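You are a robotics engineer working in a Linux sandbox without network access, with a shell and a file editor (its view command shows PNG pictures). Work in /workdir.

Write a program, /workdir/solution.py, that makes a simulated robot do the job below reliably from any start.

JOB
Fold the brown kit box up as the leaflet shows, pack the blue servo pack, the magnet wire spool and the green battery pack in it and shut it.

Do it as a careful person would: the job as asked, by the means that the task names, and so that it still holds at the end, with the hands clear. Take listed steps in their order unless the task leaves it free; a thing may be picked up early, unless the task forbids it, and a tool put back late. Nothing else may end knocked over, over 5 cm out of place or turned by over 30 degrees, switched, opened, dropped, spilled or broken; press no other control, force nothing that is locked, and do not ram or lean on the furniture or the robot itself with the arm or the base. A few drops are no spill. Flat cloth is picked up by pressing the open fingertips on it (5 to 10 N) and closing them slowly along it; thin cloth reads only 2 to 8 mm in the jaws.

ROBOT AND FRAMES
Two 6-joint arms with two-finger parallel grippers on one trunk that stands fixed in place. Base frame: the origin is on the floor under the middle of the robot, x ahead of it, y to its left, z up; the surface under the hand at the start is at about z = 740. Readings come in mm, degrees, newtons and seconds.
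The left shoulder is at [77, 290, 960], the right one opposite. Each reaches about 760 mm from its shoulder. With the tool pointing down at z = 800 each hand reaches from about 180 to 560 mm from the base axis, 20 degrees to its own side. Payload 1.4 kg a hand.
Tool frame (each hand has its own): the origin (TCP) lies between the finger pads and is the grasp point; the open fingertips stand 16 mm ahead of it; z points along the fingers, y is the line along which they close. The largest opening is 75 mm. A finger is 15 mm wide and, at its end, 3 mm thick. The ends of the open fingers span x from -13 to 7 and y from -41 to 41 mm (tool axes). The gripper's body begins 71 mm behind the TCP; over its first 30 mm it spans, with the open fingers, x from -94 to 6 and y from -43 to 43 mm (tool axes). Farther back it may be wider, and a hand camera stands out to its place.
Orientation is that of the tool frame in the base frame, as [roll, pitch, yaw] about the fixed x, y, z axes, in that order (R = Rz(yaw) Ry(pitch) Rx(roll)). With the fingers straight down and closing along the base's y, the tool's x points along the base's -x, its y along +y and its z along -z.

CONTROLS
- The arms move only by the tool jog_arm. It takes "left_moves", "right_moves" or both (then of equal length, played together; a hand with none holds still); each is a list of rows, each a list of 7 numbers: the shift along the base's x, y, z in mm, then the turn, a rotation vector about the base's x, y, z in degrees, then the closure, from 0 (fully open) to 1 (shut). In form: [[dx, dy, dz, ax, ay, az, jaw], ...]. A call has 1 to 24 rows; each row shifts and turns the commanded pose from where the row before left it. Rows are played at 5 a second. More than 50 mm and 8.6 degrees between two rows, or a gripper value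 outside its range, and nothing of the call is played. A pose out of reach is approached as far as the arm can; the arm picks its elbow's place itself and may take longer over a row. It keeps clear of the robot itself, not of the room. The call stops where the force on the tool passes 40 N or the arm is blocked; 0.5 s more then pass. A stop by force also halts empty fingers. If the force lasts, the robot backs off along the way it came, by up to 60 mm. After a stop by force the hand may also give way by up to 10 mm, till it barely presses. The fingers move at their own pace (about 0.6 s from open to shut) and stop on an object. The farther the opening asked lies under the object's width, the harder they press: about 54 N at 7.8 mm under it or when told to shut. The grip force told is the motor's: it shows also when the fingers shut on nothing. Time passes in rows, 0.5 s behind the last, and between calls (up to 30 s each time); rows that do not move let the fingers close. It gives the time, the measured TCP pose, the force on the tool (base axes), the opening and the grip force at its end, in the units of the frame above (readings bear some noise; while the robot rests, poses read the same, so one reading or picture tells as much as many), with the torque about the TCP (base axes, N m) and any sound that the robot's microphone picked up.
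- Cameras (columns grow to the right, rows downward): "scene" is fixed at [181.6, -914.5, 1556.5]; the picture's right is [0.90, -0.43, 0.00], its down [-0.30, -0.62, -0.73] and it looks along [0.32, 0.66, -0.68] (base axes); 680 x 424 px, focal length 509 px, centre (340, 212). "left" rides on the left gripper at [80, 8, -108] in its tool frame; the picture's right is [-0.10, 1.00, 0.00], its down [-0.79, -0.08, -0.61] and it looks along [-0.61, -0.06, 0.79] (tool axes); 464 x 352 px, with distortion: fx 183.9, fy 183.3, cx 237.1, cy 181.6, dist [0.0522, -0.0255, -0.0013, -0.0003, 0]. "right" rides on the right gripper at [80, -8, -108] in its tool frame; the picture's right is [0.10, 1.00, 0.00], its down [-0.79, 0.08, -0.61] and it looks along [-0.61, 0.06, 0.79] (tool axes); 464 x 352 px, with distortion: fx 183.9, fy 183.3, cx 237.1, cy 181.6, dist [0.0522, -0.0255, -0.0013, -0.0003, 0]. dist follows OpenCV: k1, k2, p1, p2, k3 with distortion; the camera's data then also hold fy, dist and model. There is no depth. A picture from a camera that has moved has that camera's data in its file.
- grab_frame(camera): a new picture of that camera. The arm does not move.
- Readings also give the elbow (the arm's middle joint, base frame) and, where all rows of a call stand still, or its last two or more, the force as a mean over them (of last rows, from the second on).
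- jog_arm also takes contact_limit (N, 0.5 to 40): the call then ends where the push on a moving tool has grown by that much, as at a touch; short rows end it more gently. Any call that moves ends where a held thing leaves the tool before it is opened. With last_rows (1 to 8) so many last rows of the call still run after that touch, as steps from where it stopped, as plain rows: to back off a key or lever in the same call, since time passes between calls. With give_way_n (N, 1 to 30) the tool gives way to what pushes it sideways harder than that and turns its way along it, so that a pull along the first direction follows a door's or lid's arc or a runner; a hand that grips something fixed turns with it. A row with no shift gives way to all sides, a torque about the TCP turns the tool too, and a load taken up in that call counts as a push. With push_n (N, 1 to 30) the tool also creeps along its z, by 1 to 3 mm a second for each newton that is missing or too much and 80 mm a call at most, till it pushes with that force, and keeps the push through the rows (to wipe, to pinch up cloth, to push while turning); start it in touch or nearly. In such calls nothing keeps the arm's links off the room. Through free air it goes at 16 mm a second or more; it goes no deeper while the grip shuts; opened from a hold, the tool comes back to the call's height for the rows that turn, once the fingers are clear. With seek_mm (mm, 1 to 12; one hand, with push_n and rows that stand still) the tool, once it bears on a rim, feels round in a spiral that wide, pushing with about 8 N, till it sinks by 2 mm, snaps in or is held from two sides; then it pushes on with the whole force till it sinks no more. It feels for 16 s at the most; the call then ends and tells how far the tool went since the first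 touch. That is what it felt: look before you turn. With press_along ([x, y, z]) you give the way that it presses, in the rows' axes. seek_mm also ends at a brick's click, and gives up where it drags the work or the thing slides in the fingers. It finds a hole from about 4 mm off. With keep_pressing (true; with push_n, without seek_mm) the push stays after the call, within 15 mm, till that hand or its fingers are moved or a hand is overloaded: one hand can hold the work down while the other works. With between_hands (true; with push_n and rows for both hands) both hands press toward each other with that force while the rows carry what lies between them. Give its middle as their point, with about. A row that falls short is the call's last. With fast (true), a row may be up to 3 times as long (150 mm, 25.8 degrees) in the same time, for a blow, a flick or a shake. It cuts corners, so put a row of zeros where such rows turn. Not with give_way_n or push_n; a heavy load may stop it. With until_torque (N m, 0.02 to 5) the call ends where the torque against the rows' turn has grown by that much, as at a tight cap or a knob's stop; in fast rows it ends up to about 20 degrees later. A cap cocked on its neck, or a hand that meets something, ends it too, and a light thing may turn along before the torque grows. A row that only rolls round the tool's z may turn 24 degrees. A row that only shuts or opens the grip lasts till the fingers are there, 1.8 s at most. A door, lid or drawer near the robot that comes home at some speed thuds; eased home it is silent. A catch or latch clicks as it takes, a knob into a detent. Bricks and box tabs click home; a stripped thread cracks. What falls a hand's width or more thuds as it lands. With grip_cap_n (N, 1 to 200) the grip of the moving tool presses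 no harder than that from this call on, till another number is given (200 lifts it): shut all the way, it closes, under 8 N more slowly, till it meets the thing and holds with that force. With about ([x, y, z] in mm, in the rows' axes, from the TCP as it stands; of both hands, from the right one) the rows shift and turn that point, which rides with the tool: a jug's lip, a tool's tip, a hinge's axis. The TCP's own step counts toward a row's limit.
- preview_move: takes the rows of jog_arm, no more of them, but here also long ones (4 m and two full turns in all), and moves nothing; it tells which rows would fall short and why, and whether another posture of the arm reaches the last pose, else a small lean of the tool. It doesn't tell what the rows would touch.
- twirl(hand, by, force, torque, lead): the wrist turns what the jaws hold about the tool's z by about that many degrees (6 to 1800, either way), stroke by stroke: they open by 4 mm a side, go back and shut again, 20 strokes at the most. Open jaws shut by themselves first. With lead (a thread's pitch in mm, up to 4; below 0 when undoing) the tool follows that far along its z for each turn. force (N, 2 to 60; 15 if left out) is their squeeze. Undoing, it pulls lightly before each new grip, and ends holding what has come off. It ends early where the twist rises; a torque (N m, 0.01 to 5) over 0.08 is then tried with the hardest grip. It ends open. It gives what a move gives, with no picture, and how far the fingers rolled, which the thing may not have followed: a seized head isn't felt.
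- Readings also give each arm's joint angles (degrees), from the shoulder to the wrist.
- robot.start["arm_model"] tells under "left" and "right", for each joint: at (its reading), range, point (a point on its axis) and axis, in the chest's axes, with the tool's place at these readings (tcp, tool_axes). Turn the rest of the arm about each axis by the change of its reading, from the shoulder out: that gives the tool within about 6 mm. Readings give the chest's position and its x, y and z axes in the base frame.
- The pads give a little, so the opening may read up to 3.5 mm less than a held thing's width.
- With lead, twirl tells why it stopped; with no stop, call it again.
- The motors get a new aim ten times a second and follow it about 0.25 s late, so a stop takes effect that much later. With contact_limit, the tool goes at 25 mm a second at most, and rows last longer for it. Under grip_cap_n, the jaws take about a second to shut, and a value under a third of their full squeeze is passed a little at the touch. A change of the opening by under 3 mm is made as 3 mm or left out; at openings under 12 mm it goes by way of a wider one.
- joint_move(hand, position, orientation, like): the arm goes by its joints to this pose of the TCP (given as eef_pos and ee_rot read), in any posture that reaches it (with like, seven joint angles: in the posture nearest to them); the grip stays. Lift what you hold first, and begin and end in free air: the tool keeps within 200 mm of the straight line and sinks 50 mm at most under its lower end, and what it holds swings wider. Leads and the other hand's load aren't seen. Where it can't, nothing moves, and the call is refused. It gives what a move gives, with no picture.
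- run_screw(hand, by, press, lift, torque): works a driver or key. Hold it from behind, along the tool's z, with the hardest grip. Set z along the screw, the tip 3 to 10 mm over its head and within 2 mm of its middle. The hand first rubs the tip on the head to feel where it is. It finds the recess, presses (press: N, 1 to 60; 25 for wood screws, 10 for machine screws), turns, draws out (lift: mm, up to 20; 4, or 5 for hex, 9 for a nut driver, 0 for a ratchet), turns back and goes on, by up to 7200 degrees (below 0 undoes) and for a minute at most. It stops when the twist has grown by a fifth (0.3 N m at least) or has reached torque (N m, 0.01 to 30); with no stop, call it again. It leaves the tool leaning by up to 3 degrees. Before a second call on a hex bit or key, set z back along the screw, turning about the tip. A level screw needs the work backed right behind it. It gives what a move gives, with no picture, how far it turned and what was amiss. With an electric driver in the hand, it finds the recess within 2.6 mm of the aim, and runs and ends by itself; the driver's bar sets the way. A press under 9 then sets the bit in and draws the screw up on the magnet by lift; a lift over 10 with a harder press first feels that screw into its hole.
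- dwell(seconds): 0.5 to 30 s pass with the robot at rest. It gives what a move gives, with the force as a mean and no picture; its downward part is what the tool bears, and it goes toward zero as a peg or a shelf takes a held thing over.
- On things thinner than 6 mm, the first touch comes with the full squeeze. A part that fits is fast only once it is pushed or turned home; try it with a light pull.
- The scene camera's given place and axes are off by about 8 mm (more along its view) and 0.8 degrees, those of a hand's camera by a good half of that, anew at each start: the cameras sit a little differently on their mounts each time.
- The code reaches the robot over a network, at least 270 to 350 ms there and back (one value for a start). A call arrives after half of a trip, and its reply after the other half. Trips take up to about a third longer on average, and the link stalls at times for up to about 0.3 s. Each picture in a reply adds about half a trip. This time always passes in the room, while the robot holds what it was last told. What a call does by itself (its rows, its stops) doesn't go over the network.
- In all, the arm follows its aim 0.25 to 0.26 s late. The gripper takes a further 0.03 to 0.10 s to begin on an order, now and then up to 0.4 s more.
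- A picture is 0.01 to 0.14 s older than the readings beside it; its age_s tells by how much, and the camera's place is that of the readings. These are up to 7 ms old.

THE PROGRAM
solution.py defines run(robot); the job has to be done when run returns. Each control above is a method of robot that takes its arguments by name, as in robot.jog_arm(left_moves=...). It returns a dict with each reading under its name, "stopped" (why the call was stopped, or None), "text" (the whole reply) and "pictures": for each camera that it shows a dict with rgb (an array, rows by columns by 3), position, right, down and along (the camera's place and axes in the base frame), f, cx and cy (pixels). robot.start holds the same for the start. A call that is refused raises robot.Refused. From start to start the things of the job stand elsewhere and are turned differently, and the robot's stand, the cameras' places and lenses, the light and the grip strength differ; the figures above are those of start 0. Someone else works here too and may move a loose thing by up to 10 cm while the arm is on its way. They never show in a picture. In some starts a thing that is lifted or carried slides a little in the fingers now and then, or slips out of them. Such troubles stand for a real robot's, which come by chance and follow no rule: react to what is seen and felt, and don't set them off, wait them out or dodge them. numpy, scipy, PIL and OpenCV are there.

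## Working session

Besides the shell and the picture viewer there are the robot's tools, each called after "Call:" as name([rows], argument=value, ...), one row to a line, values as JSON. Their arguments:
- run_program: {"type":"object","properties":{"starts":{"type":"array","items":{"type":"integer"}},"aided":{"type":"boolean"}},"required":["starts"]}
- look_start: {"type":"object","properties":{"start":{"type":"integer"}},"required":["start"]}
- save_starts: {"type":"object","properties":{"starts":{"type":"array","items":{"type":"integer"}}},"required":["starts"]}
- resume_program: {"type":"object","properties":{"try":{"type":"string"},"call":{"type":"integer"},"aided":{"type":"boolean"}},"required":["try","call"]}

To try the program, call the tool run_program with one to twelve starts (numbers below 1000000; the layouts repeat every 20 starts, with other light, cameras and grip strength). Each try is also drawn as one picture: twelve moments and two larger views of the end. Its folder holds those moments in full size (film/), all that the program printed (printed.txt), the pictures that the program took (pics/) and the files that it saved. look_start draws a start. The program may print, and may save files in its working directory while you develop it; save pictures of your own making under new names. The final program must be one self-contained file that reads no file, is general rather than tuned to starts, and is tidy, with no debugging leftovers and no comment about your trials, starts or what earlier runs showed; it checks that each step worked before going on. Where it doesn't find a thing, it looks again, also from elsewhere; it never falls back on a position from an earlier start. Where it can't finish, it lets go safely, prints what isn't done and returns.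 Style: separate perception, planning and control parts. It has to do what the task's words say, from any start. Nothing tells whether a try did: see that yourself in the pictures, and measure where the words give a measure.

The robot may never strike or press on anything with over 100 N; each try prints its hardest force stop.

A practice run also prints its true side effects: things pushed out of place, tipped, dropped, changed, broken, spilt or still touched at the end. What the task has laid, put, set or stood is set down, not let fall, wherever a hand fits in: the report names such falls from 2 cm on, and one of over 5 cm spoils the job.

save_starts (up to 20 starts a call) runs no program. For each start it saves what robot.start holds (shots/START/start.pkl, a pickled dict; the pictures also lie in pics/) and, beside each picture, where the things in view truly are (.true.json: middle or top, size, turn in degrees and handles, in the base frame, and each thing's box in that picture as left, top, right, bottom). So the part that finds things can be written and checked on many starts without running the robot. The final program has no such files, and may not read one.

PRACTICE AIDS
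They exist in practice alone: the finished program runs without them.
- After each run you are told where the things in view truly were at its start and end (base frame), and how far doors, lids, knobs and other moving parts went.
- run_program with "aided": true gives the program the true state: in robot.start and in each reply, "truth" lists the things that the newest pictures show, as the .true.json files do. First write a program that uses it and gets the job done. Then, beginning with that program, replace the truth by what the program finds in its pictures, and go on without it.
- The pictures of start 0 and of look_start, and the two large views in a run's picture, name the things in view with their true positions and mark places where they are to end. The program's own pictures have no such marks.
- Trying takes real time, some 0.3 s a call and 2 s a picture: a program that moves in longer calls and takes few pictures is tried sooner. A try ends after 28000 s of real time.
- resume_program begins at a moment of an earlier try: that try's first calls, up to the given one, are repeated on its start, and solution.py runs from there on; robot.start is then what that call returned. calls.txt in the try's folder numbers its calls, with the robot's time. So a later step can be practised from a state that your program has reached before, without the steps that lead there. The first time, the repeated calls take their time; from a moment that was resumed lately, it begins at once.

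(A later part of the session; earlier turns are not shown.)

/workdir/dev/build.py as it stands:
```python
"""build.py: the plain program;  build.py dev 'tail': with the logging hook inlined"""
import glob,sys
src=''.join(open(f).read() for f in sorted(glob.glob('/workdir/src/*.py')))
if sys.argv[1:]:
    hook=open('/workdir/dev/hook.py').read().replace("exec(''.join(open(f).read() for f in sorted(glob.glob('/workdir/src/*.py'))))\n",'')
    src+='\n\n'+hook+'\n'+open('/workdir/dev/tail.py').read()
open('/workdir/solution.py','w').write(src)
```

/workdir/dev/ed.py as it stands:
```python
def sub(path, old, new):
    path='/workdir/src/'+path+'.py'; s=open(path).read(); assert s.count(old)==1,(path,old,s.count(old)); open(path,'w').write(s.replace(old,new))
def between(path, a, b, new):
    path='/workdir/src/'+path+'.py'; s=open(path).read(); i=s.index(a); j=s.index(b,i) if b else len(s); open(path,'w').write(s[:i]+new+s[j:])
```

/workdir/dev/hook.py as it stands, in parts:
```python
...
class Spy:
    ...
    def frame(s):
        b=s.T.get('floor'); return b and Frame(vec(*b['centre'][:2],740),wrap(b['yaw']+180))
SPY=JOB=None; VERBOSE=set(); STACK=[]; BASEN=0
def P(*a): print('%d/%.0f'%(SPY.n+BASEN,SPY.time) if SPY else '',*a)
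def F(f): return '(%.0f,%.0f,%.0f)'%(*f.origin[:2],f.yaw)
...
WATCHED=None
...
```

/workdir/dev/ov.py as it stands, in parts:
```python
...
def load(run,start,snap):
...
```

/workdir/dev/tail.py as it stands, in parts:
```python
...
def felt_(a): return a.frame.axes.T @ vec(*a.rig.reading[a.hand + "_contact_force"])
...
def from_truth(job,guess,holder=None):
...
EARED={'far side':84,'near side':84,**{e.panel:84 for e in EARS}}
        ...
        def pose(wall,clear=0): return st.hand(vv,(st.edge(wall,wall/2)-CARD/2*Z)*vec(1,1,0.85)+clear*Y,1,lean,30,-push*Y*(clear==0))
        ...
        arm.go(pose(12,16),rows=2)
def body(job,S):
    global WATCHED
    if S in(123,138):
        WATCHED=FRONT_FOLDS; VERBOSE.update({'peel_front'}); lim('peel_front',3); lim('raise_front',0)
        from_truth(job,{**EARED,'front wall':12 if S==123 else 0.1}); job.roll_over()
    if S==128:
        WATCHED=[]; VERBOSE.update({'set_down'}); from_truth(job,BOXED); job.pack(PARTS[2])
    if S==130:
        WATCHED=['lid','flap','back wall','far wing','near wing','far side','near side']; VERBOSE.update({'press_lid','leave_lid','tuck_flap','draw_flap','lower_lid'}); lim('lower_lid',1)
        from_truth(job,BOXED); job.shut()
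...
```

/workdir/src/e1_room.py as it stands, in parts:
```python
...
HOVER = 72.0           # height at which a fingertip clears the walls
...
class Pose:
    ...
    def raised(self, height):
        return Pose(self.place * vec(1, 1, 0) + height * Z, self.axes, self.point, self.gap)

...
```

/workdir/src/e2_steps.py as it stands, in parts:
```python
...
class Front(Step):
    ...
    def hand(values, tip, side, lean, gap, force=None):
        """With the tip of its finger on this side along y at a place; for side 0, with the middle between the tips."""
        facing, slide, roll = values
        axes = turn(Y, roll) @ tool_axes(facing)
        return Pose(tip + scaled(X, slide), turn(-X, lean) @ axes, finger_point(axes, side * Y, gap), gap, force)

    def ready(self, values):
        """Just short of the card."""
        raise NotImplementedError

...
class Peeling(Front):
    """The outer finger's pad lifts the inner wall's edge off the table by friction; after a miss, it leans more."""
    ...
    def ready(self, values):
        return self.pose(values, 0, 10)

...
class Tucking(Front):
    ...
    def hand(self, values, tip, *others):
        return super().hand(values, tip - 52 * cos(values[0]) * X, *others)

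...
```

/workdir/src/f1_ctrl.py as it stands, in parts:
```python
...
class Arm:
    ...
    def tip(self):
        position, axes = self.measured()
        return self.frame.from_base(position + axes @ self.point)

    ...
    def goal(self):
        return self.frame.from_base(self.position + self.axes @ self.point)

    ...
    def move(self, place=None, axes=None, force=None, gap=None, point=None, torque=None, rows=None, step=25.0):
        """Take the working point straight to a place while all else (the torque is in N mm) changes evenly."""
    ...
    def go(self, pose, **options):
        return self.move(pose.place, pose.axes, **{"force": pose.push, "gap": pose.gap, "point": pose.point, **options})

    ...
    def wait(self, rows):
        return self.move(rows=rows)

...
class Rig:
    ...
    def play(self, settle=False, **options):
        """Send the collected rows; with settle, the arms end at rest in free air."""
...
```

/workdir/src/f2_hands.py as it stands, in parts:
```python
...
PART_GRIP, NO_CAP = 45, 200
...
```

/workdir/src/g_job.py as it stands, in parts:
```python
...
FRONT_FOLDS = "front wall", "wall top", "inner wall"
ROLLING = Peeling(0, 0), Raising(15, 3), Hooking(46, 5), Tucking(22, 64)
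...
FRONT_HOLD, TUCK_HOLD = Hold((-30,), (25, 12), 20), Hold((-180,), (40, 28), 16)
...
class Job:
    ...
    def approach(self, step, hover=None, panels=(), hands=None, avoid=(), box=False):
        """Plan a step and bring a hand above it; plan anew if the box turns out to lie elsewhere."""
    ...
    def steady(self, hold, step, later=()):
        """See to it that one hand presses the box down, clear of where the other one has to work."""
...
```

Call:
resume_program(try="090_start138", call=182, aided=true)

```text
start 138: the program ran to its end; ended at 592 s after 45 calls; force stops 0; side effects: kit box is still touched; picture: runs/095_start138/film.png
truly, at the start (base frame, mm): brown kit box middle [295.0, -95.0, 741.0], turned -161.0 degrees; blue servo pack middle [525.0, -1.0, 752.0], turned -90.0 degrees; brown kit box inside top [296.0, -97.0, 743.0], turned -161.0 degrees; magnet wire spool middle [513.0, -101.0, 751.0], turned 90.0 degrees; green battery pack middle [550.0, -216.0, 751.0], turned 132.0 degrees; brown kit box lid middle [358.0, -278.0, 741.0], turned to 0.0 degrees (shut 90.0, open 0.0); brown kit box back wall middle [328.0, -189.0, 741.0], turned to -0.0 degrees (shut 90.0, open 0.0); brown kit box right lid wing middle [267.0, -313.0, 741.0], turned to 0.0 degrees (shut 90.0, open 0.0); brown kit box right back ear middle [225.0, -224.0, 741.0], turned to 0.0 degrees (shut 90.0, open 0.0); brown kit box lid flap middle [388.0, -363.0, 741.0], turned to 0.0 degrees (shut 90.0, open 0.0); brown kit box left lid wing middle [452.0, -249.0, 741.0], turned to 0.0 degrees (shut 90.0, open 0.0); brown kit box left back ear middle [430.0, -153.0, 741.0], turned to 0.0 degrees (shut 90.0, open 0.0); brown kit box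 inner wall middle [245.0, 51.0, 741.0], turned to 0.0 degrees (shut 90.0, open 0.0); brown kit box wall top middle [254.0, 25.0, 741.0], turned to -0.0 degrees (shut 90.0, open 0.0); brown kit box right side middle [193.0, -131.0, 741.0], turned to -0.0 degrees (shut 90.0, open 0.0); brown kit box front wall middle [263.0, -2.0, 741.0], turned to -0.0 degrees (shut 90.0, open 0.0)
truly, at the end (base frame, mm): brown kit box middle [359.0, -64.0, 741.0], turned 163.0 degrees; blue servo pack middle [526.0, -2.0, 752.0], turned -92.0 degrees; brown kit box inside top [358.0, -66.0, 743.0], turned 163.0 degrees; magnet wire spool middle [580.0, -114.0, 751.0], turned 90.0 degrees; green battery pack middle [550.0, -216.0, 751.0], turned 132.0 degrees; brown kit box back wall middle [329.0, -159.0, 741.0], turned to 0.2 degrees (shut 90.0, open 0.0); brown kit box left back ear middle [393.0, -153.0, 768.0], turned to 82.7 degrees (shut 90.0, open 0.0); brown kit box right back ear middle [282.0, -117.0, 767.0], turned to 85.3 degrees (shut 90.0, open 0.0); brown kit box left side middle [441.0, -90.0, 766.0], turned to 85.3 degrees (shut 90.0, open 0.0); brown kit box inner wall middle [405.0, 83.0, 742.0], turned to -0.8 degrees (shut 90.0, open 0.0); brown kit box right side middle [277.0, -39.0, 766.0], turned to 87.1 degrees (shut 90.0, open 0.0); brown kit box wall top middle [397.0, 57.0, 742.0], turned to -0.7 degrees (shut 90.0, open 0.0); brown kit box left front ear middle [436.0, -10.0, 768.0], turned to 83.3 degrees (shut 90.0, open 0.0); brown kit box front wall middle [389.0, 31.0, 742.0], turned to 0.9 degrees (shut 90.0, open 0.0); brown kit box right front ear middle [327.0, 23.0, 767.0], turned to 85.5 degrees (shut 90.0, open 0.0); brown kit box lid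 middle [301.0, -248.0, 742.0], turned to -0.2 degrees (shut 90.0, open 0.0)
truly, parts that move: brown kit box lid turns from 90 (shut) to 0 (open) degrees: 0 at the start, -0.2 to 0 on the way, -0.2 at the end; brown kit box back wall turns from 90 (shut) to 0 (open) degrees: -0 at the start, -0 to 0.2 on the way, 0.2 at the end; brown kit box right lid wing turns from 90 (shut) to 0 (open) degrees: 0 at the start, 0 to 0.3 on the way, 0.2 at the end; brown kit box right back ear turns from 90 (shut) to 0 (open) degrees: 0 at the start, 0 to 85.5 on the way, 85.3 at the end; brown kit box lid flap turns from 90 (shut) to 0 (open) degrees: 0 at the start, 0 to 0.1 on the way, 0.1 at the end; brown kit box left lid wing turns from 90 (shut) to 0 (open) degrees: 0 at the start, 0 to 0.2 on the way, 0.2 at the end; brown kit box left back ear turns from 90 (shut) to 0 (open) degrees: 0 at the start, 0 to 82.9 on the way, 82.7 at the end; brown kit box inner wall turns from 90 (shut) to 0 (open) degrees: 0 at the start, -0.9 to 0.4 on the way, -0.8 at the end
```

```bash
cd /workdir; for d in $(ls -d runs/* | tail -1); do echo == $d; cat $d/out.txt | cut -c1-200; done
```

```text
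== runs/095_start138
31/483  see r m0.98/91 (351,-71,-19) z+3 T(359,-64,-17) 
31/483 PRESS_DOWN  r -30 -5 -9 -54 -11 -1 room 20
34/489  see l m0.96/87 (354,-71,-18) z+1 T(359,-64,-17) 
34/489 PEEL_FRONT  l 0 -0 -0 room 24
35/495     l g[ -0. 176.   0.] e[ 8. -5.  1.] F[-3. 10.  4.] w30/30 
36/500     l g[ -0. 192.  72.] e[-2. -2. -7.] F[ 1. -1. -2.] w30/30 
37/500  see l m0.97/89 (354,-70,-18) z+2 T(359,-64,-17) fw 0/1(3) wt -2/-1(5) iw -2/-1(5)
42/517  see r m0.98/82 (350,-71,-19) z+2 T(359,-64,-17) wt -2/-1(4) iw -2(5)
42/517 PRESS_DOWN  r -30 2 3 -53 -4 5 room 21
45/523  see l m0.95/76 (354,-73,-18) z+1 T(359,-64,-17) wt -4/-1(4) iw -3/-1(4)
45/523 PEEL_FRONT  l 0 -0 -0 room 24
46/529     l g[ -0. 176.   0.] e[ 7. -3.  2.] F[ 2. 10.  5.] w31/30 
47/534     l g[ -0. 192.  72.] e[-6.  1. -3.] F[ 0. -1. -1.] w30/30 
48/534  see l m0.98/84 (353,-72,-18) z+2 T(359,-64,-17) fw 2/1(3) wt -5/-1(5) iw -4/-1(5)
53/550  see r m0.98/81 (350,-72,-19) z+2 T(359,-64,-17) wt -5/-1(4) iw -4(5)
53/550 PRESS_DOWN  r -30 2 3 -54 -3 5 room 19
56/557  see l m0.99/87 (354,-73,-18) z+1 T(359,-64,-17) wt -6/-1(4) iw -5/-1(4)
56/557 PEEL_FRONT  l 0 -0 -0 room 24
57/563     l g[ -0. 176.   0.] e[ 5. -3.  2.] F[-2.  9.  3.] w30/30 
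58/568     l g[ -0. 192.  72.] e[-5.  1. -1.] F[ 0.  0. -1.] w30/30 
59/568  see l m0.98/85 (354,-71,-18) z+2 T(359,-64,-17) fw 2/1(3) wt -7/-1(5) iw -5/-1(5)
64/585  see r m0.98/80 (350,-71,-19) z+2 T(359,-64,-17) wt -6/-1(5) iw -5(5)
64/585 PRESS_DOWN  r -30 2 3 -54 -4 5 room 20
67/591  see l m0.93/73 (353,-73,-18) z+2 T(359,-64,-17) wt -7/-1(4) iw -5/-1(5)
67/591 ABORT Failed('enough')
67/591 end fbe=83 nbe=85 fs=85 ns=87 ffe=83 nfe=86 cpu 11
```

```bash
cd /workdir && python - <<'E'
s=open('dev/tail.py').read()
s=s.replace("def body(job,S):\n    global WATCHED\n",'''def chunks(job):
    from_truth(job,{**EARED,'front wall':0.1}); st=Peeling(0,0)
    job.steady(FRONT_HOLD,st,[ROLLING[1]]); arm,v=job.approach(st); rig=job.rig
    for parts in (((4,8,12),(16,20),(24,28),(32,36,40,44,48)),((1,2,3,4,6,8),(10,12,14,16),(18,20,22,24,26,28),(32,36,40,44,48))):
        landing,touching=st.ready(v),st.pose(v,0)
        arm.go(landing.raised(14)).go(landing,step=6).move(force=-4*Z,rows=2)
        arm.go(touching,force=touching.push-10*Z,rows=4).go(touching,force=touching.push-2*Z,rows=8); rig.play(grip_cap_n=NO_CAP)
        P('touch',arm.tip.round(1),felt_(arm).round(0),[SPY.T[n]['now'] for n in FRONT_FOLDS])
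        for ws in parts:
            for w in ws: arm.go(st.pose(v,w),rows=1)
            rig.play(); P(ws,arm.goal.round(0),arm.tip.round(0),felt_(arm).round(0),[SPY.T[n]['now'] for n in FRONT_FOLDS],F(SPY.frame()),rig.reading['stopped'])
        arm.wait(2).go(st.pose(v,32,20),step=12).go(st.pose(v,24,30).raised(HOVER)); rig.play(settle=True)
        P('end',[SPY.T[n]['now'] for n in FRONT_FOLDS])
        if SPY.T['front wall']['now']>5: return
def body(job,S):
    global WATCHED
    return chunks(job)
''')
open('dev/tail.py','w').write(s)
import pickle
L=pickle.load(open('runs/095_start138/log.pkl','rb'))
for k,(n,kw,r) in enumerate(L[12:17]): print(k,n,{a:(len(v) if isinstance(v,list) else v) for a,v in kw.items()},r.get('stopped'),r.get('time_s'),r.get('text','')[:0])
E
python dev/build.py dev
```

```text
0 grab_frame {'camera': 'left'} None None 
1 jog_arm {'left_moves': 20, 'grip_cap_n': 200} None 494.7 
2 jog_arm {'left_moves': 23} None 500.2 
3 grab_frame {'camera': 'left'} None None 
4 jog_arm {'right_moves': 6} None 503.2 
```

Call:
resume_program(try="090_start138", call=182, aided=true)

```text
start 138: the program ran to its end; ended at 519 s after 24 calls; force stops 0; side effects: kit box is still touched; picture: runs/096_start138/film.png
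truly, at the start (base frame, mm): brown kit box middle [295.0, -95.0, 741.0], turned -161.0 degrees; blue servo pack middle [525.0, -1.0, 752.0], turned -90.0 degrees; brown kit box inside top [296.0, -97.0, 743.0], turned -161.0 degrees; magnet wire spool middle [513.0, -101.0, 751.0], turned 90.0 degrees; green battery pack middle [550.0, -216.0, 751.0], turned 132.0 degrees; brown kit box lid middle [358.0, -278.0, 741.0], turned to 0.0 degrees (shut 90.0, open 0.0); brown kit box back wall middle [328.0, -189.0, 741.0], turned to -0.0 degrees (shut 90.0, open 0.0); brown kit box right lid wing middle [267.0, -313.0, 741.0], turned to 0.0 degrees (shut 90.0, open 0.0); brown kit box right back ear middle [225.0, -224.0, 741.0], turned to 0.0 degrees (shut 90.0, open 0.0); brown kit box lid flap middle [388.0, -363.0, 741.0], turned to 0.0 degrees (shut 90.0, open 0.0); brown kit box left lid wing middle [452.0, -249.0, 741.0], turned to 0.0 degrees (shut 90.0, open 0.0); brown kit box left back ear middle [430.0, -153.0, 741.0], turned to 0.0 degrees (shut 90.0, open 0.0); brown kit box inner wall middle [245.0, 51.0, 741.0], turned to 0.0 degrees (shut 90.0, open 0.0); brown kit box wall top middle [254.0, 25.0, 741.0], turned to -0.0 degrees (shut 90.0, open 0.0); brown kit box right side middle [193.0, -131.0, 741.0], turned to -0.0 degrees (shut 90.0, open 0.0); brown kit box front wall middle [263.0, -2.0, 741.0], turned to -0.0 degrees (shut 90.0, open 0.0)
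truly, at the end (base frame, mm): brown kit box middle [359.0, -64.0, 741.0], turned 163.0 degrees; blue servo pack middle [526.0, -2.0, 752.0], turned -92.0 degrees; brown kit box inside top [358.0, -66.0, 743.0], turned 163.0 degrees; magnet wire spool middle [580.0, -114.0, 751.0], turned 90.0 degrees; green battery pack middle [550.0, -216.0, 751.0], turned 132.0 degrees; brown kit box back wall middle [329.0, -159.0, 741.0], turned to 0.3 degrees (shut 90.0, open 0.0); brown kit box right back ear middle [282.0, -117.0, 767.0], turned to 85.4 degrees (shut 90.0, open 0.0); brown kit box left back ear middle [393.0, -153.0, 768.0], turned to 82.8 degrees (shut 90.0, open 0.0); brown kit box inner wall middle [405.0, 83.0, 742.0], turned to -0.6 degrees (shut 90.0, open 0.0); brown kit box right side middle [278.0, -39.0, 766.0], turned to 87.2 degrees (shut 90.0, open 0.0); brown kit box wall top middle [397.0, 57.0, 742.0], turned to -0.6 degrees (shut 90.0, open 0.0); brown kit box left side middle [441.0, -90.0, 766.0], turned to 85.3 degrees (shut 90.0, open 0.0); brown kit box front wall middle [389.0, 31.0, 742.0], turned to 0.7 degrees (shut 90.0, open 0.0); brown kit box left front ear middle [436.0, -10.0, 768.0], turned to 83.3 degrees (shut 90.0, open 0.0); brown kit box right front ear middle [328.0, 23.0, 767.0], turned to 85.5 degrees (shut 90.0, open 0.0); brown kit box lid middle [301.0, -249.0, 742.0], turned to -0.3 degrees (shut 90.0, open 0.0)
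truly, parts that move: brown kit box lid turns from 90 (shut) to 0 (open) degrees: 0 at the start, -0.3 to 0 on the way, -0.3 at the end; brown kit box back wall turns from 90 (shut) to 0 (open) degrees: -0 at the start, -0 to 0.3 on the way, 0.3 at the end; brown kit box right lid wing turns from 90 (shut) to 0 (open) degrees: 0 at the start, 0 to 0.3 on the way, 0.3 at the end; brown kit box right back ear turns from 90 (shut) to 0 (open) degrees: 0 at the start, 0 to 85.5 on the way, 85.4 at the end; brown kit box lid flap turns from 90 (shut) to 0 (open) degrees: 0 at the start, 0 to 0 on the way, 0 at the end; brown kit box left lid wing turns from 90 (shut) to 0 (open) degrees: 0 at the start, 0 to 0.2 on the way, 0.2 at the end; brown kit box left back ear turns from 90 (shut) to 0 (open) degrees: 0 at the start, 0 to 82.9 on the way, 82.8 at the end; brown kit box inner wall turns from 90 (shut) to 0 (open) degrees: 0 at the start, -0.7 to 11.4 on the way, -0.6 at the end
```

```bash
cd /workdir; for d in $(ls -d runs/* | tail -1); do echo == $d; cat $d/out.txt | cut -c1-200; done
```

```text
== runs/096_start138
31/482  see r m0.97/90 (351,-71,-19) z+3 T(359,-64,-17) 
31/482 PRESS_DOWN  r -30 -5 -9 -54 -11 -1 room 20
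34/489  see l m0.97/88 (354,-71,-18) z+1 T(359,-64,-17) 
35/494 touch [  8.7 171.4   0.6] [-3. 10.  4.] [0.2, -0.4, 0.4]
36/496 (4, 8, 12) [ -0. 172.  22.] [  9. 170.  15.] [ 3.  9. -2.] [4.2, 3.8, 3.3] (359,-64,-17) None
37/497 (16, 20) [ -0. 166.  36.] [  9. 165.  33.] [ 1. 10. -1.] [7.5, 11.1, 10.3] (359,-64,-17) None
38/498 (24, 28) [ -0. 157.  49.] [  9. 162.  43.] [ 1.  7. -1.] [12.6, 12.5, 11.4] (359,-64,-17) None
39/500 (32, 36, 40, 44, 48) [ -0. 125.  73.] [ -2. 118.  63.] [-1.  1. -1.] [0.8, -0.7, -0.7] (359,-64,-17) None
40/503 end [0.8, -0.7, -0.7]
41/508 touch [  6.4 171.3   0.7] [-0. 10.  5.] [0.7, -0.7, -0.7]
42/510 (1, 2, 3, 4, 6, 8) [ -0. 174.  15.] [  6. 171.  12.] [ 4.  8. -2.] [3.6, 2.5, 2.1] (359,-64,-17) None
43/512 (10, 12, 14, 16) [ -0. 170.  29.] [  6. 168.  26.] [ 1. 10. -0.] [6.5, 7.9, 7.2] (359,-64,-17) None
44/514 (18, 20, 22, 24, 26, 28) [ -0. 157.  49.] [  6. 162.  44.] [ 1.  7. -1.] [13.2, 12.4, 11.3] (359,-64,-17) None
45/516 (32, 36, 40, 44, 48) [ -0. 125.  73.] [ -2. 118.  67.] [-0.  1. -2.] [0.8, -0.6, -0.6] (359,-64,-17) None
46/519 end [0.7, -0.6, -0.6]
46/519 end nbe=85 fbe=83 ns=87 fs=85 ffe=83 nfe=86 cpu 2
```

```bash
cd /workdir && grep -n "class Peeling" -A60 src/e2_steps.py | head -120
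```

```text
194:class Peeling(Front):
195-    """The outer finger's pad lifts the inner wall's edge off the table by friction; after a miss, it leans more."""
196-
197-    def pose(self, values, wall, clear=0.0):
198-        tip = (self.edge(wall, wall / 2) - CARD / 2 * Z) * vec(1, 1, 0.85) + clear * Y
199-        return self.hand(values, tip, 1, 22 if self.misses else 12, 30, -np.interp(wall, (20, 30, 46), (10, 5, 2)) * Y * (clear == 0))
200-
201-    def ready(self, values):
202-        return self.pose(values, 0, 10)
203-
204-    def path(self, values):
205-        return [self.pose(values, wall) for wall in range(4, 50, 4)]
206-
207-
208-class Raising(Front):
209-    """The shut fingers push the wall square: a straight one near its edge, a hooked one at its corner."""
210-
211-    def pose(self, values, wall, clear=0.0):
212-        if self.curl > HOOKED:
213-            end, angle, push = self.corner(wall), wall, np.interp(wall, (20, 86), (3, 7.5))
214-        else:
215-            end, angle, push = self.edge(wall, self.curl + 8), wall + self.curl + 8, 2.8
216-        slope = max(angle, 68)
217-        tip = end - min(12, end[2] - 3) * radial(slope) + 4.3 * radial(slope - 90) + clear * Y
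218-        force = push * radial(angle + 90) - 2.5 * ramp(angle, 65, 20) * radial(angle)
219-        return self.hand(values, tip, 0, 42, 0, force * (clear == 0))
220-
221-    def ready(self, values):
222-        return self.pose(values, self.wall - 6 * (self.curl < HOOKED), 20)
223-
224-    def path(self, values):
225-        return [self.pose(values, wall) for wall in np.linspace(self.wall + 9, 90, 8)]
226-
227-
228-class Hooking(Front):
229-    """The inner wall is gripped, and turned far inward while the front wall is laid on the table."""
230-
231-    def pose(self, values, wall, angle, gap=0.0, force=None):
232-        tip = self.edge(wall, angle - wall) - 21 * radial(angle) - 6 * cos(values[0]) * X
233-        return self.hand(values, tip, 0, np.clip(90 - angle, -46, 44), gap, force)
234-
235-    def astride(self, values):
236-        return self.pose(values, self.wall, self.wall + self.curl, 42)
237-
238-    def ready(self, values):
239-        return self.astride(values).backed(40)
240-
241-    def path(self, values):
242-        steps = (self.wall, min(self.wall, 12), 2), (self.wall + self.curl, 85, 136), (0, 6, 10)
243-        rows = zip(*[np.interp(np.linspace(0, 1, 22), (0, 0.4, 1), column) for column in steps])
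244-        return [self.pose(values, wall, angle, 0, -press * Z) for wall, angle, press in rows]
245-
246-
247-class Tucking(Front):
248-    """The inner fingertip presses the hooked inner wall over the ears and down against them, while the outer finger
249-    backs the front wall.  The fingers work near one end, so that the hand's heel can then press the other end home."""
250-    ranges = (-4, 0, 4, 4), (-15, 0, 15, 10)
251-    # the angles of inner and front wall, the tip's way from the edge, lean, opening, force inward and downward
252-    course = vec((135, 60, 13, 42, 52, 1, 1), (158, 66, 13, 42, 49, 1.5, 2.8), (175, 73, 13, 40, 44, 2, 3.6),
253-                 (191, 80, 13, 28, 40, 2.5, 4.2), (211, 85, 12, 14, 37, 1.6, 6.5), (234, 88, 10, 3, 30, 1, 5),
254-                 (252, 90, 9, 0, 22, 1, 4), (270, 90, 9, 0, 9, 1, 4))
```

```bash
cd /workdir && python - <<'EOF'
exec(open('dev/ed.py').read())
sub('e2_steps', '''by friction; after a miss, it leans more."""''', '''by friction; after a miss, it presses harder."""''')
sub('e2_steps', '''        return self.hand(values, tip, 1, 22 if self.misses else 12, 30, -np.interp(wall, (20, 30, 46), (10, 5, 2)) * Y * (clear == 0))''',
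'''        push = np.interp(wall, (20, 30, 46), (10, 9, 7) if self.misses else (10, 5, 2))
        return self.hand(values, tip, 1, 12 if self.misses else 8, 30, -push * Y * (clear == 0))''')
EOF
cat dev/tail.py; python dev/build.py dev
```

```text
TIME_UP=99999
def felt_(a): return a.frame.axes.T @ vec(*a.rig.reading[a.hand + "_contact_force"])
patch_(Job,'lid_seen',lambda r,c,t,j,arm,*a:P('  landing %.0f'%r.landing))
def from_truth(job,guess,holder=None):
    w=job.watch
    for c in ('scene','left','right'): SPY.T.update({tname(t['name']):t for t in SPY.grab_frame(camera=c).get('truth',[])})
    w.frame=SPY.frame(); w.drift=8; w.places={}; w.packed={}
    for k,n in enumerate(PANEL_NAMES):
        if n in guess: w.angles[k],w.doubts[k]=guess[n],(3 if guess[n] not in (89.5,90,86,93) else 0)
    for p in PARTS:
        t=SPY.T[p.name]; w.note_part(p,Frame(vec(*t['centre'][:2],740),t.get('yaw',0)))
    job.resting.clear()
    for a in job.rig.arms.values(): a.frame=w.frame; a.take_up(None)
    for a in job.rig.arms.values():
        if a.position[2]<800: job.hands.let_go(a)
EARED={'far side':84,'near side':84,**{e.panel:84 for e in EARS}}
BOXED={**EARED,**{k:v[0] for k,v in ROLLED.items()},'back wall':35,'lid':1,'flap':60,'far wing':96,'near wing':96}
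def which(robot):
    t=robot.start['time_s']; return 138 if 460<t<468.9 else 123 if 469<t<500 else 128 if t<1100 else 130
def variants(job):
    from_truth(job,{**EARED,'front wall':0.1}); st=Peeling(0,0)
    job.steady(FRONT_HOLD,st,[ROLLING[1]]); arm,v=job.approach(st); rig=job.rig
    for lean,slide,push,down,steps in ((22,0,10,2,(4,8,12)),(8,0,10,2,(1,2,3,4,6,8,12)),(8,0,15,2,(4,8,12)),(8,45,10,2,(4,8,12)),(8,0,10,6,(4,8,12)),(-3,0,10,2,(4,8,12)),(8,0,6,2,(4,8,12)),(8,0,10,2,(4,8,12))):
        vv=(v[0],slide,v[2])
        def pose(wall,clear=0): return st.hand(vv,(st.edge(wall,wall/2)-CARD/2*Z)*vec(1,1,0.85)+clear*Y,1,lean,30,-push*Y*(clear==0))
        landing,touching=pose(0,10),pose(0)
        arm.go(landing.raised(14)).go(landing,step=6).move(force=-4*Z,rows=2)
        arm.go(touching,force=touching.push-10*Z,rows=4).go(touching,force=touching.push-down*Z,rows=8); rig.play(grip_cap_n=NO_CAP)
        a=(arm.tip.round(1),felt_(arm).round(0))
        for w in steps: arm.go(pose(w),rows=1)
        rig.play(); P('VAR',lean,slide,push,down,len(steps),a,arm.tip.round(0),felt_(arm).round(0),truth(FRONT_FOLDS))
        arm.go(pose(12,16),rows=2)
def chunks(job):
    from_truth(job,{**EARED,'front wall':0.1}); st=Peeling(0,0)
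    job.steady(FRONT_HOLD,st,[ROLLING[1]]); arm,v=job.approach(st); rig=job.rig
    for parts in (((4,8,12),(16,20),(24,28),(32,36,40,44,48)),((1,2,3,4,6,8),(10,12,14,16),(18,20,22,24,26,28),(32,36,40,44,48))):
        landing,touching=st.ready(v),st.pose(v,0)
        arm.go(landing.raised(14)).go(landing,step=6).move(force=-4*Z,rows=2)
        arm.go(touching,force=touching.push-10*Z,rows=4).go(touching,force=touching.push-2*Z,rows=8); rig.play(grip_cap_n=NO_CAP)
        P('touch',arm.tip.round(1),felt_(arm).round(0),[SPY.T[n]['now'] for n in FRONT_FOLDS])
        for ws in parts:
            for w in ws: arm.go(st.pose(v,w),rows=1)
            rig.play(); P(ws,arm.goal.round(0),arm.tip.round(0),felt_(arm).round(0),[SPY.T[n]['now'] for n in FRONT_FOLDS],F(SPY.frame()),rig.reading['stopped'])
        arm.wait(2).go(st.pose(v,32,20),step=12).go(st.pose(v,24,30).raised(HOVER)); rig.play(settle=True)
        P('end',[SPY.T[n]['now'] for n in FRONT_FOLDS])
        if SPY.T['front wall']['now']>5: return
def body(job,S):
    global WATCHED
    return chunks(job)
    if S in(123,138):
        WATCHED=FRONT_FOLDS; VERBOSE.update({'peel_front'}); lim('peel_front',3); lim('raise_front',0)
        from_truth(job,{**EARED,'front wall':12 if S==123 else 0.1}); job.roll_over()
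    if S==128:
        WATCHED=[]; VERBOSE.update({'set_down'}); from_truth(job,BOXED); job.pack(PARTS[2])
    if S==130:
        WATCHED=['lid','flap','back wall','far wing','near wing','far side','near side']; VERBOSE.update({'press_lid','leave_lid','tuck_flap','draw_flap','lower_lid'}); lim('lower_lid',1)
        from_truth(job,BOXED); job.shut()
def run(robot):
    S=which(robot); wrapped(lambda job:body(job,S),'/workdir/runs/091_start%d/snap_0.pkl'%S)(robot)
```

```bash
cd /workdir && grep -n "class Front" -A12 src/e2_steps.py | head -30; sed -i 's/^def chunks(job):\n//' dev/tail.py; python - <<'EOF'
s=open('dev/tail.py').read()
a,b=s.split('def chunks(job):')
b=b.replace("st=Peeling(0,0)","st=Peeling(0,0,1)",1).replace("for parts in (((4,8,12),(16,20),(24,28),(32,36,40,44,48)),((1,2,3,4,6,8),(10,12,14,16),(18,20,22,24,26,28),(32,36,40,44,48))):","for parts in (((4,8,12,16,20,24,28),(32,36),(40,44,48)),):")
open('dev/tail.py','w').write(a+'def chunks(job):'+b)
EOF
python dev/build.py dev; grep -n "def peel_front" -A22 src/*.py
```

```text
156:class Front(Step):
157-    """A stroke on the front wall, which rests at the angle wall, and on the inner wall; curl is the sum of the two
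158-    folds between them.  A lean above 0 takes the hand's top out of the box."""
159-    wall: float
160-    curl: float
161-    misses: tuple = ()
162-    ranges = (-10, 0, 10, 4), (-20, 0, 20, 10)
163-
164-    @staticmethod
165-    def corner(wall):
166-        return vec(0, 74.5, CARD / 2) + 49.2 * radial(wall)
167-
168-    @classmethod
src/f2_hands.py:139:    def peel_front(self, arm, stroke, values):
src/f2_hands.py-140-        """Bend the flat front wall up by the inner wall's edge, far enough for that to stay off the table.  The
src/f2_hands.py-141-        fingertip slides up to the edge as its push on the table is eased."""
src/f2_hands.py-142-        landing, touching = stroke.ready(values), stroke.pose(values, 0)
src/f2_hands.py-143-        arm.go(landing.raised(14)).go(landing, step=6).move(force=-4 * Z, rows=2)
src/f2_hands.py-144-        arm.go(touching, force=touching.push - 10 * Z, rows=4).go(touching, force=touching.push - 2 * Z, rows=8)
src/f2_hands.py-145-        self.rig.play(grip_cap_n=NO_CAP)
src/f2_hands.py-146-        for pose in stroke.path(values):
src/f2_hands.py-147-            arm.go(pose, rows=1)
src/f2_hands.py-148-        arm.wait(2).go(stroke.pose(values, 32, 20), step=12).go(stroke.pose(values, 24, 30).raised(HOVER))
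src/f2_hands.py-149-        self.rig.play(settle=True)
src/f2_hands.py-150-
src/f2_hands.py-151-    def raise_front(self, arm, stroke, values):
src/f2_hands.py-152-        beside = stroke.ready(values)
src/f2_hands.py-153-        arm.go(beside.raised(beside.place[2] + 20)).go(beside, step=8)
src/f2_hands.py-154-        self.follow(arm, stroke.path(values), grip_cap_n=20)
src/f2_hands.py-155-        for wall in (76, 64, 52, 40):
src/f2_hands.py-156-            arm.go(stroke.pose(values, wall, (90 - wall) / 3), rows=1)
src/f2_hands.py-157-        arm.shift(35 * Z)
src/f2_hands.py-158-        self.rig.play(settle=True, grip_cap_n=NO_CAP)
src/f2_hands.py-159-
src/f2_hands.py-160-    def hook_front(self, arm, stroke, values):
src/f2_hands.py-161-        """Tells whether the inner wall was between the fingers."""
```

Call:
resume_program(try="090_start138", call=182, aided=true)

```text
start 138: the program ran to its end; ended at 474 s after 4 calls; force stops 0; side effects: none; picture: runs/097_start138/film.png
truly, at the start (base frame, mm): brown kit box middle [295.0, -95.0, 741.0], turned -161.0 degrees; blue servo pack middle [525.0, -1.0, 752.0], turned -90.0 degrees; brown kit box inside top [296.0, -97.0, 743.0], turned -161.0 degrees; magnet wire spool middle [513.0, -101.0, 751.0], turned 90.0 degrees; green battery pack middle [550.0, -216.0, 751.0], turned 132.0 degrees; brown kit box lid middle [358.0, -278.0, 741.0], turned to 0.0 degrees (shut 90.0, open 0.0); brown kit box back wall middle [328.0, -189.0, 741.0], turned to -0.0 degrees (shut 90.0, open 0.0); brown kit box right lid wing middle [267.0, -313.0, 741.0], turned to 0.0 degrees (shut 90.0, open 0.0); brown kit box right back ear middle [225.0, -224.0, 741.0], turned to 0.0 degrees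 (shut 90.0, open 0.0); brown kit box lid flap middle [388.0, -363.0, 741.0], turned to 0.0 degrees (shut 90.0, open 0.0); brown kit box left lid wing middle [452.0, -249.0, 741.0], turned to 0.0 degrees (shut 90.0, open 0.0); brown kit box left back ear middle [430.0, -153.0, 741.0], turned to 0.0 degrees (shut 90.0, open 0.0); brown kit box inner wall middle [245.0, 51.0, 741.0], turned to 0.0 degrees (shut 90.0, open 0.0); brown kit box wall top middle [254.0, 25.0, 741.0], turned to -0.0 degrees (shut 90.0, open 0.0); brown kit box right side middle [193.0, -131.0, 741.0], turned to -0.0 degrees (shut 90.0, open 0.0); brown kit box front wall middle [263.0, -2.0, 741.0], turned to -0.0 degrees (shut 90.0, open 0.0)
truly, at the end (base frame, mm): brown kit box middle [359.0, -64.0, 742.0], turned 163.0 degrees; blue servo pack middle [526.0, -2.0, 752.0], turned -92.0 degrees; brown kit box inside top [358.0, -66.0, 743.0], turned 163.0 degrees; magnet wire spool middle [580.0, -114.0, 751.0], turned 90.0 degrees; green battery pack middle [550.0, -216.0, 751.0], turned 132.0 degrees; brown kit box right back ear middle [282.0, -117.0, 767.0], turned to 85.4 degrees (shut 90.0, open 0.0); brown kit box back wall middle [329.0, -159.0, 742.0], turned to 0.0 degrees (shut 90.0, open 0.0); brown kit box left back ear middle [392.0, -153.0, 768.0], turned to 82.8 degrees (shut 90.0, open 0.0); brown kit box inner wall middle [405.0, 83.0, 742.0], turned to 0.4 degrees (shut 90.0, open 0.0); brown kit box wall top middle [397.0, 57.0, 742.0], turned to -0.4 degrees (shut 90.0, open 0.0); brown kit box right side middle [277.0, -39.0, 766.0], turned to 87.2 degrees (shut 90.0, open 0.0); brown kit box front wall middle [388.0, 31.0, 742.0], turned to 0.2 degrees (shut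 90.0, open 0.0); brown kit box left side middle [441.0, -90.0, 766.0], turned to 85.3 degrees (shut 90.0, open 0.0); brown kit box left front ear middle [435.0, -10.0, 768.0], turned to 83.3 degrees (shut 90.0, open 0.0); brown kit box right front ear middle [327.0, 23.0, 767.0], turned to 85.6 degrees (shut 90.0, open 0.0); brown kit box lid middle [301.0, -249.0, 742.0], turned to -0.0 degrees (shut 90.0, open 0.0)
truly, parts that move: brown kit box lid turns from 90 (shut) to 0 (open) degrees: 0 at the start, 0 to 0 on the way, -0 at the end; brown kit box back wall turns from 90 (shut) to 0 (open) degrees: -0 at the start, -0 to 0.1 on the way, 0 at the end; brown kit box right lid wing turns from 90 (shut) to 0 (open) degrees: 0 at the start, 0 to 0 on the way, 0 at the end; brown kit box right back ear turns from 90 (shut) to 0 (open) degrees: 0 at the start, 0 to 85.5 on the way, 85.4 at the end; brown kit box lid flap turns from 90 (shut) to 0 (open) degrees: 0 at the start, 0 to 0 on the way, 0 at the end; brown kit box left lid wing turns from 90 (shut) to 0 (open) degrees: 0 at the start, 0 to 0 on the way, 0 at the end; brown kit box left back ear turns from 90 (shut) to 0 (open) degrees: 0 at the start, 0 to 82.9 on the way, 82.8 at the end; brown kit box inner wall turns from 90 (shut) to 0 (open) degrees: 0 at the start, 0 to 0.4 on the way, 0.4 at the end
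```

```bash
cd /workdir && cat runs/097_start138/out.txt runs/097_start138/printed.txt 2>/dev/null | tail -20
```

```text
    job.steady(FRONT_HOLD,st,[ROLLING[1]]); arm,v=job.approach(st); rig=job.rig
    ~~~~~~~~~~^^^^^^^^^^^^^^^^^^^^^^^^^^^^
  File "solution.py", line 2492, in steady
    first, *others = [choose(self.site(), due, [hand]) for due in (step, *later) if hand in due.hands]
                      ~~~~~~^^^^^^^^^^^^^^^^^^^^^^^^^^
  File "solution.py", line 2853, in g
    try: r=f(*a,**k)
           ~^^^^^^^^
  File "solution.py", line 1168, in choose
    found, _, hand, kind = max(options, key=lambda option: step.trust(*option[2:], option[1]))
                           ~~~^^^^^^^^^^^^^^^^^^^^^^^^^^^^^^^^^^^^^^^^^^^^^^^^^^^^^^^^^^^^^^^^
  File "solution.py", line 1168, in <lambda>
    found, _, hand, kind = max(options, key=lambda option: step.trust(*option[2:], option[1]))
                                                           ~~~~~~~~~~^^^^^^^^^^^^^^^^^^^^^^^^
  File "solution.py", line 1114, in trust
    return np.minimum(merit, merit / 2 ** self.misses.count((hand, kind)))
                                          ^^^^^^^^^^^^^^^^^
AttributeError: 'int' object has no attribute 'count'

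26/474 end nbe=85 fbe=83 ns=87 fs=85 ffe=83 nfe=86 cpu 1
```

```bash
cd /workdir && grep -n "def roll_over" -A42 src/*.py | cut -d- -f3- ; python dev/build.py; python -c "import solution; print('ok')"; wc -l solution.py; python -m pyflakes solution.py 2>&1 | head; cp solution.py old/solution_098.py
```

```text
src/g_job.py:292:    def roll_over(self):
        """The front wall springs back from upright unless the tabs hold it.  After a stroke in vain, the box is held anew."""
        misses = ()
        for attempt in range(17):
            if isinstance(self.front_stroke(), Tucking) and self.watch.angle("front wall") > 80:
                return self.watch.expect(ROLLED)
            if attempt == 16:
                raise Failed("the front wall's tabs are not in their slots")
            self.make_room(ROLLING)
            planned = self.front_stroke(misses)
            if isinstance(planned, Hooking):
                self.rest(*self.holding)
            elif isinstance(planned, Tucking):
                self.steady(TUCK_HOLD, planned)
            else:
                self.steady(FRONT_HOLD, planned, [ROLLING[1]])
            arm, values = self.approach(planned, panels=["front wall"])
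            stroke = self.front_stroke(misses)
            if type(stroke) is type(planned) and stroke.wall < 80:
                self.work_front(arm, stroke, values)
                self.look(arm, ["front wall"])
                if isinstance(stroke, (Peeling, Raising)) and type(self.front_stroke()) is type(stroke):
                    misses += ((arm.hand, values[0]),) * isinstance(stroke, Peeling)
                    self.rest(*self.holding)

    def fold_lid(self):
        self.crease(FLAP, WINGS)
        first, second = sorted(WINGS, key=lambda c: -choose(self.site(), c).room)
        self.crease(first, [second])
        self.crease(second, [LIFTING, PUSHING])

    def lid_stroke(self, kind=Lid):
        return kind(*map(self.watch.angle, LID_FOLDS))

    def raise_back_wall(self):
        watch = self.watch
        for _ in range(6):
            start = self.lid_stroke().start
            if start > 32:
                return self.make_room([SHUTTING])
            kind, steps = (Lifting, [LIFTING, PUSHING]) if start < 8 else (Pushing, [PUSHING])
            self.make_room(steps, [SHUTTING])
            self.steady(LID_HOLD, steps[0], steps[1:])
ok
2813 solution.py
python3.13: No module named pyflakes
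```

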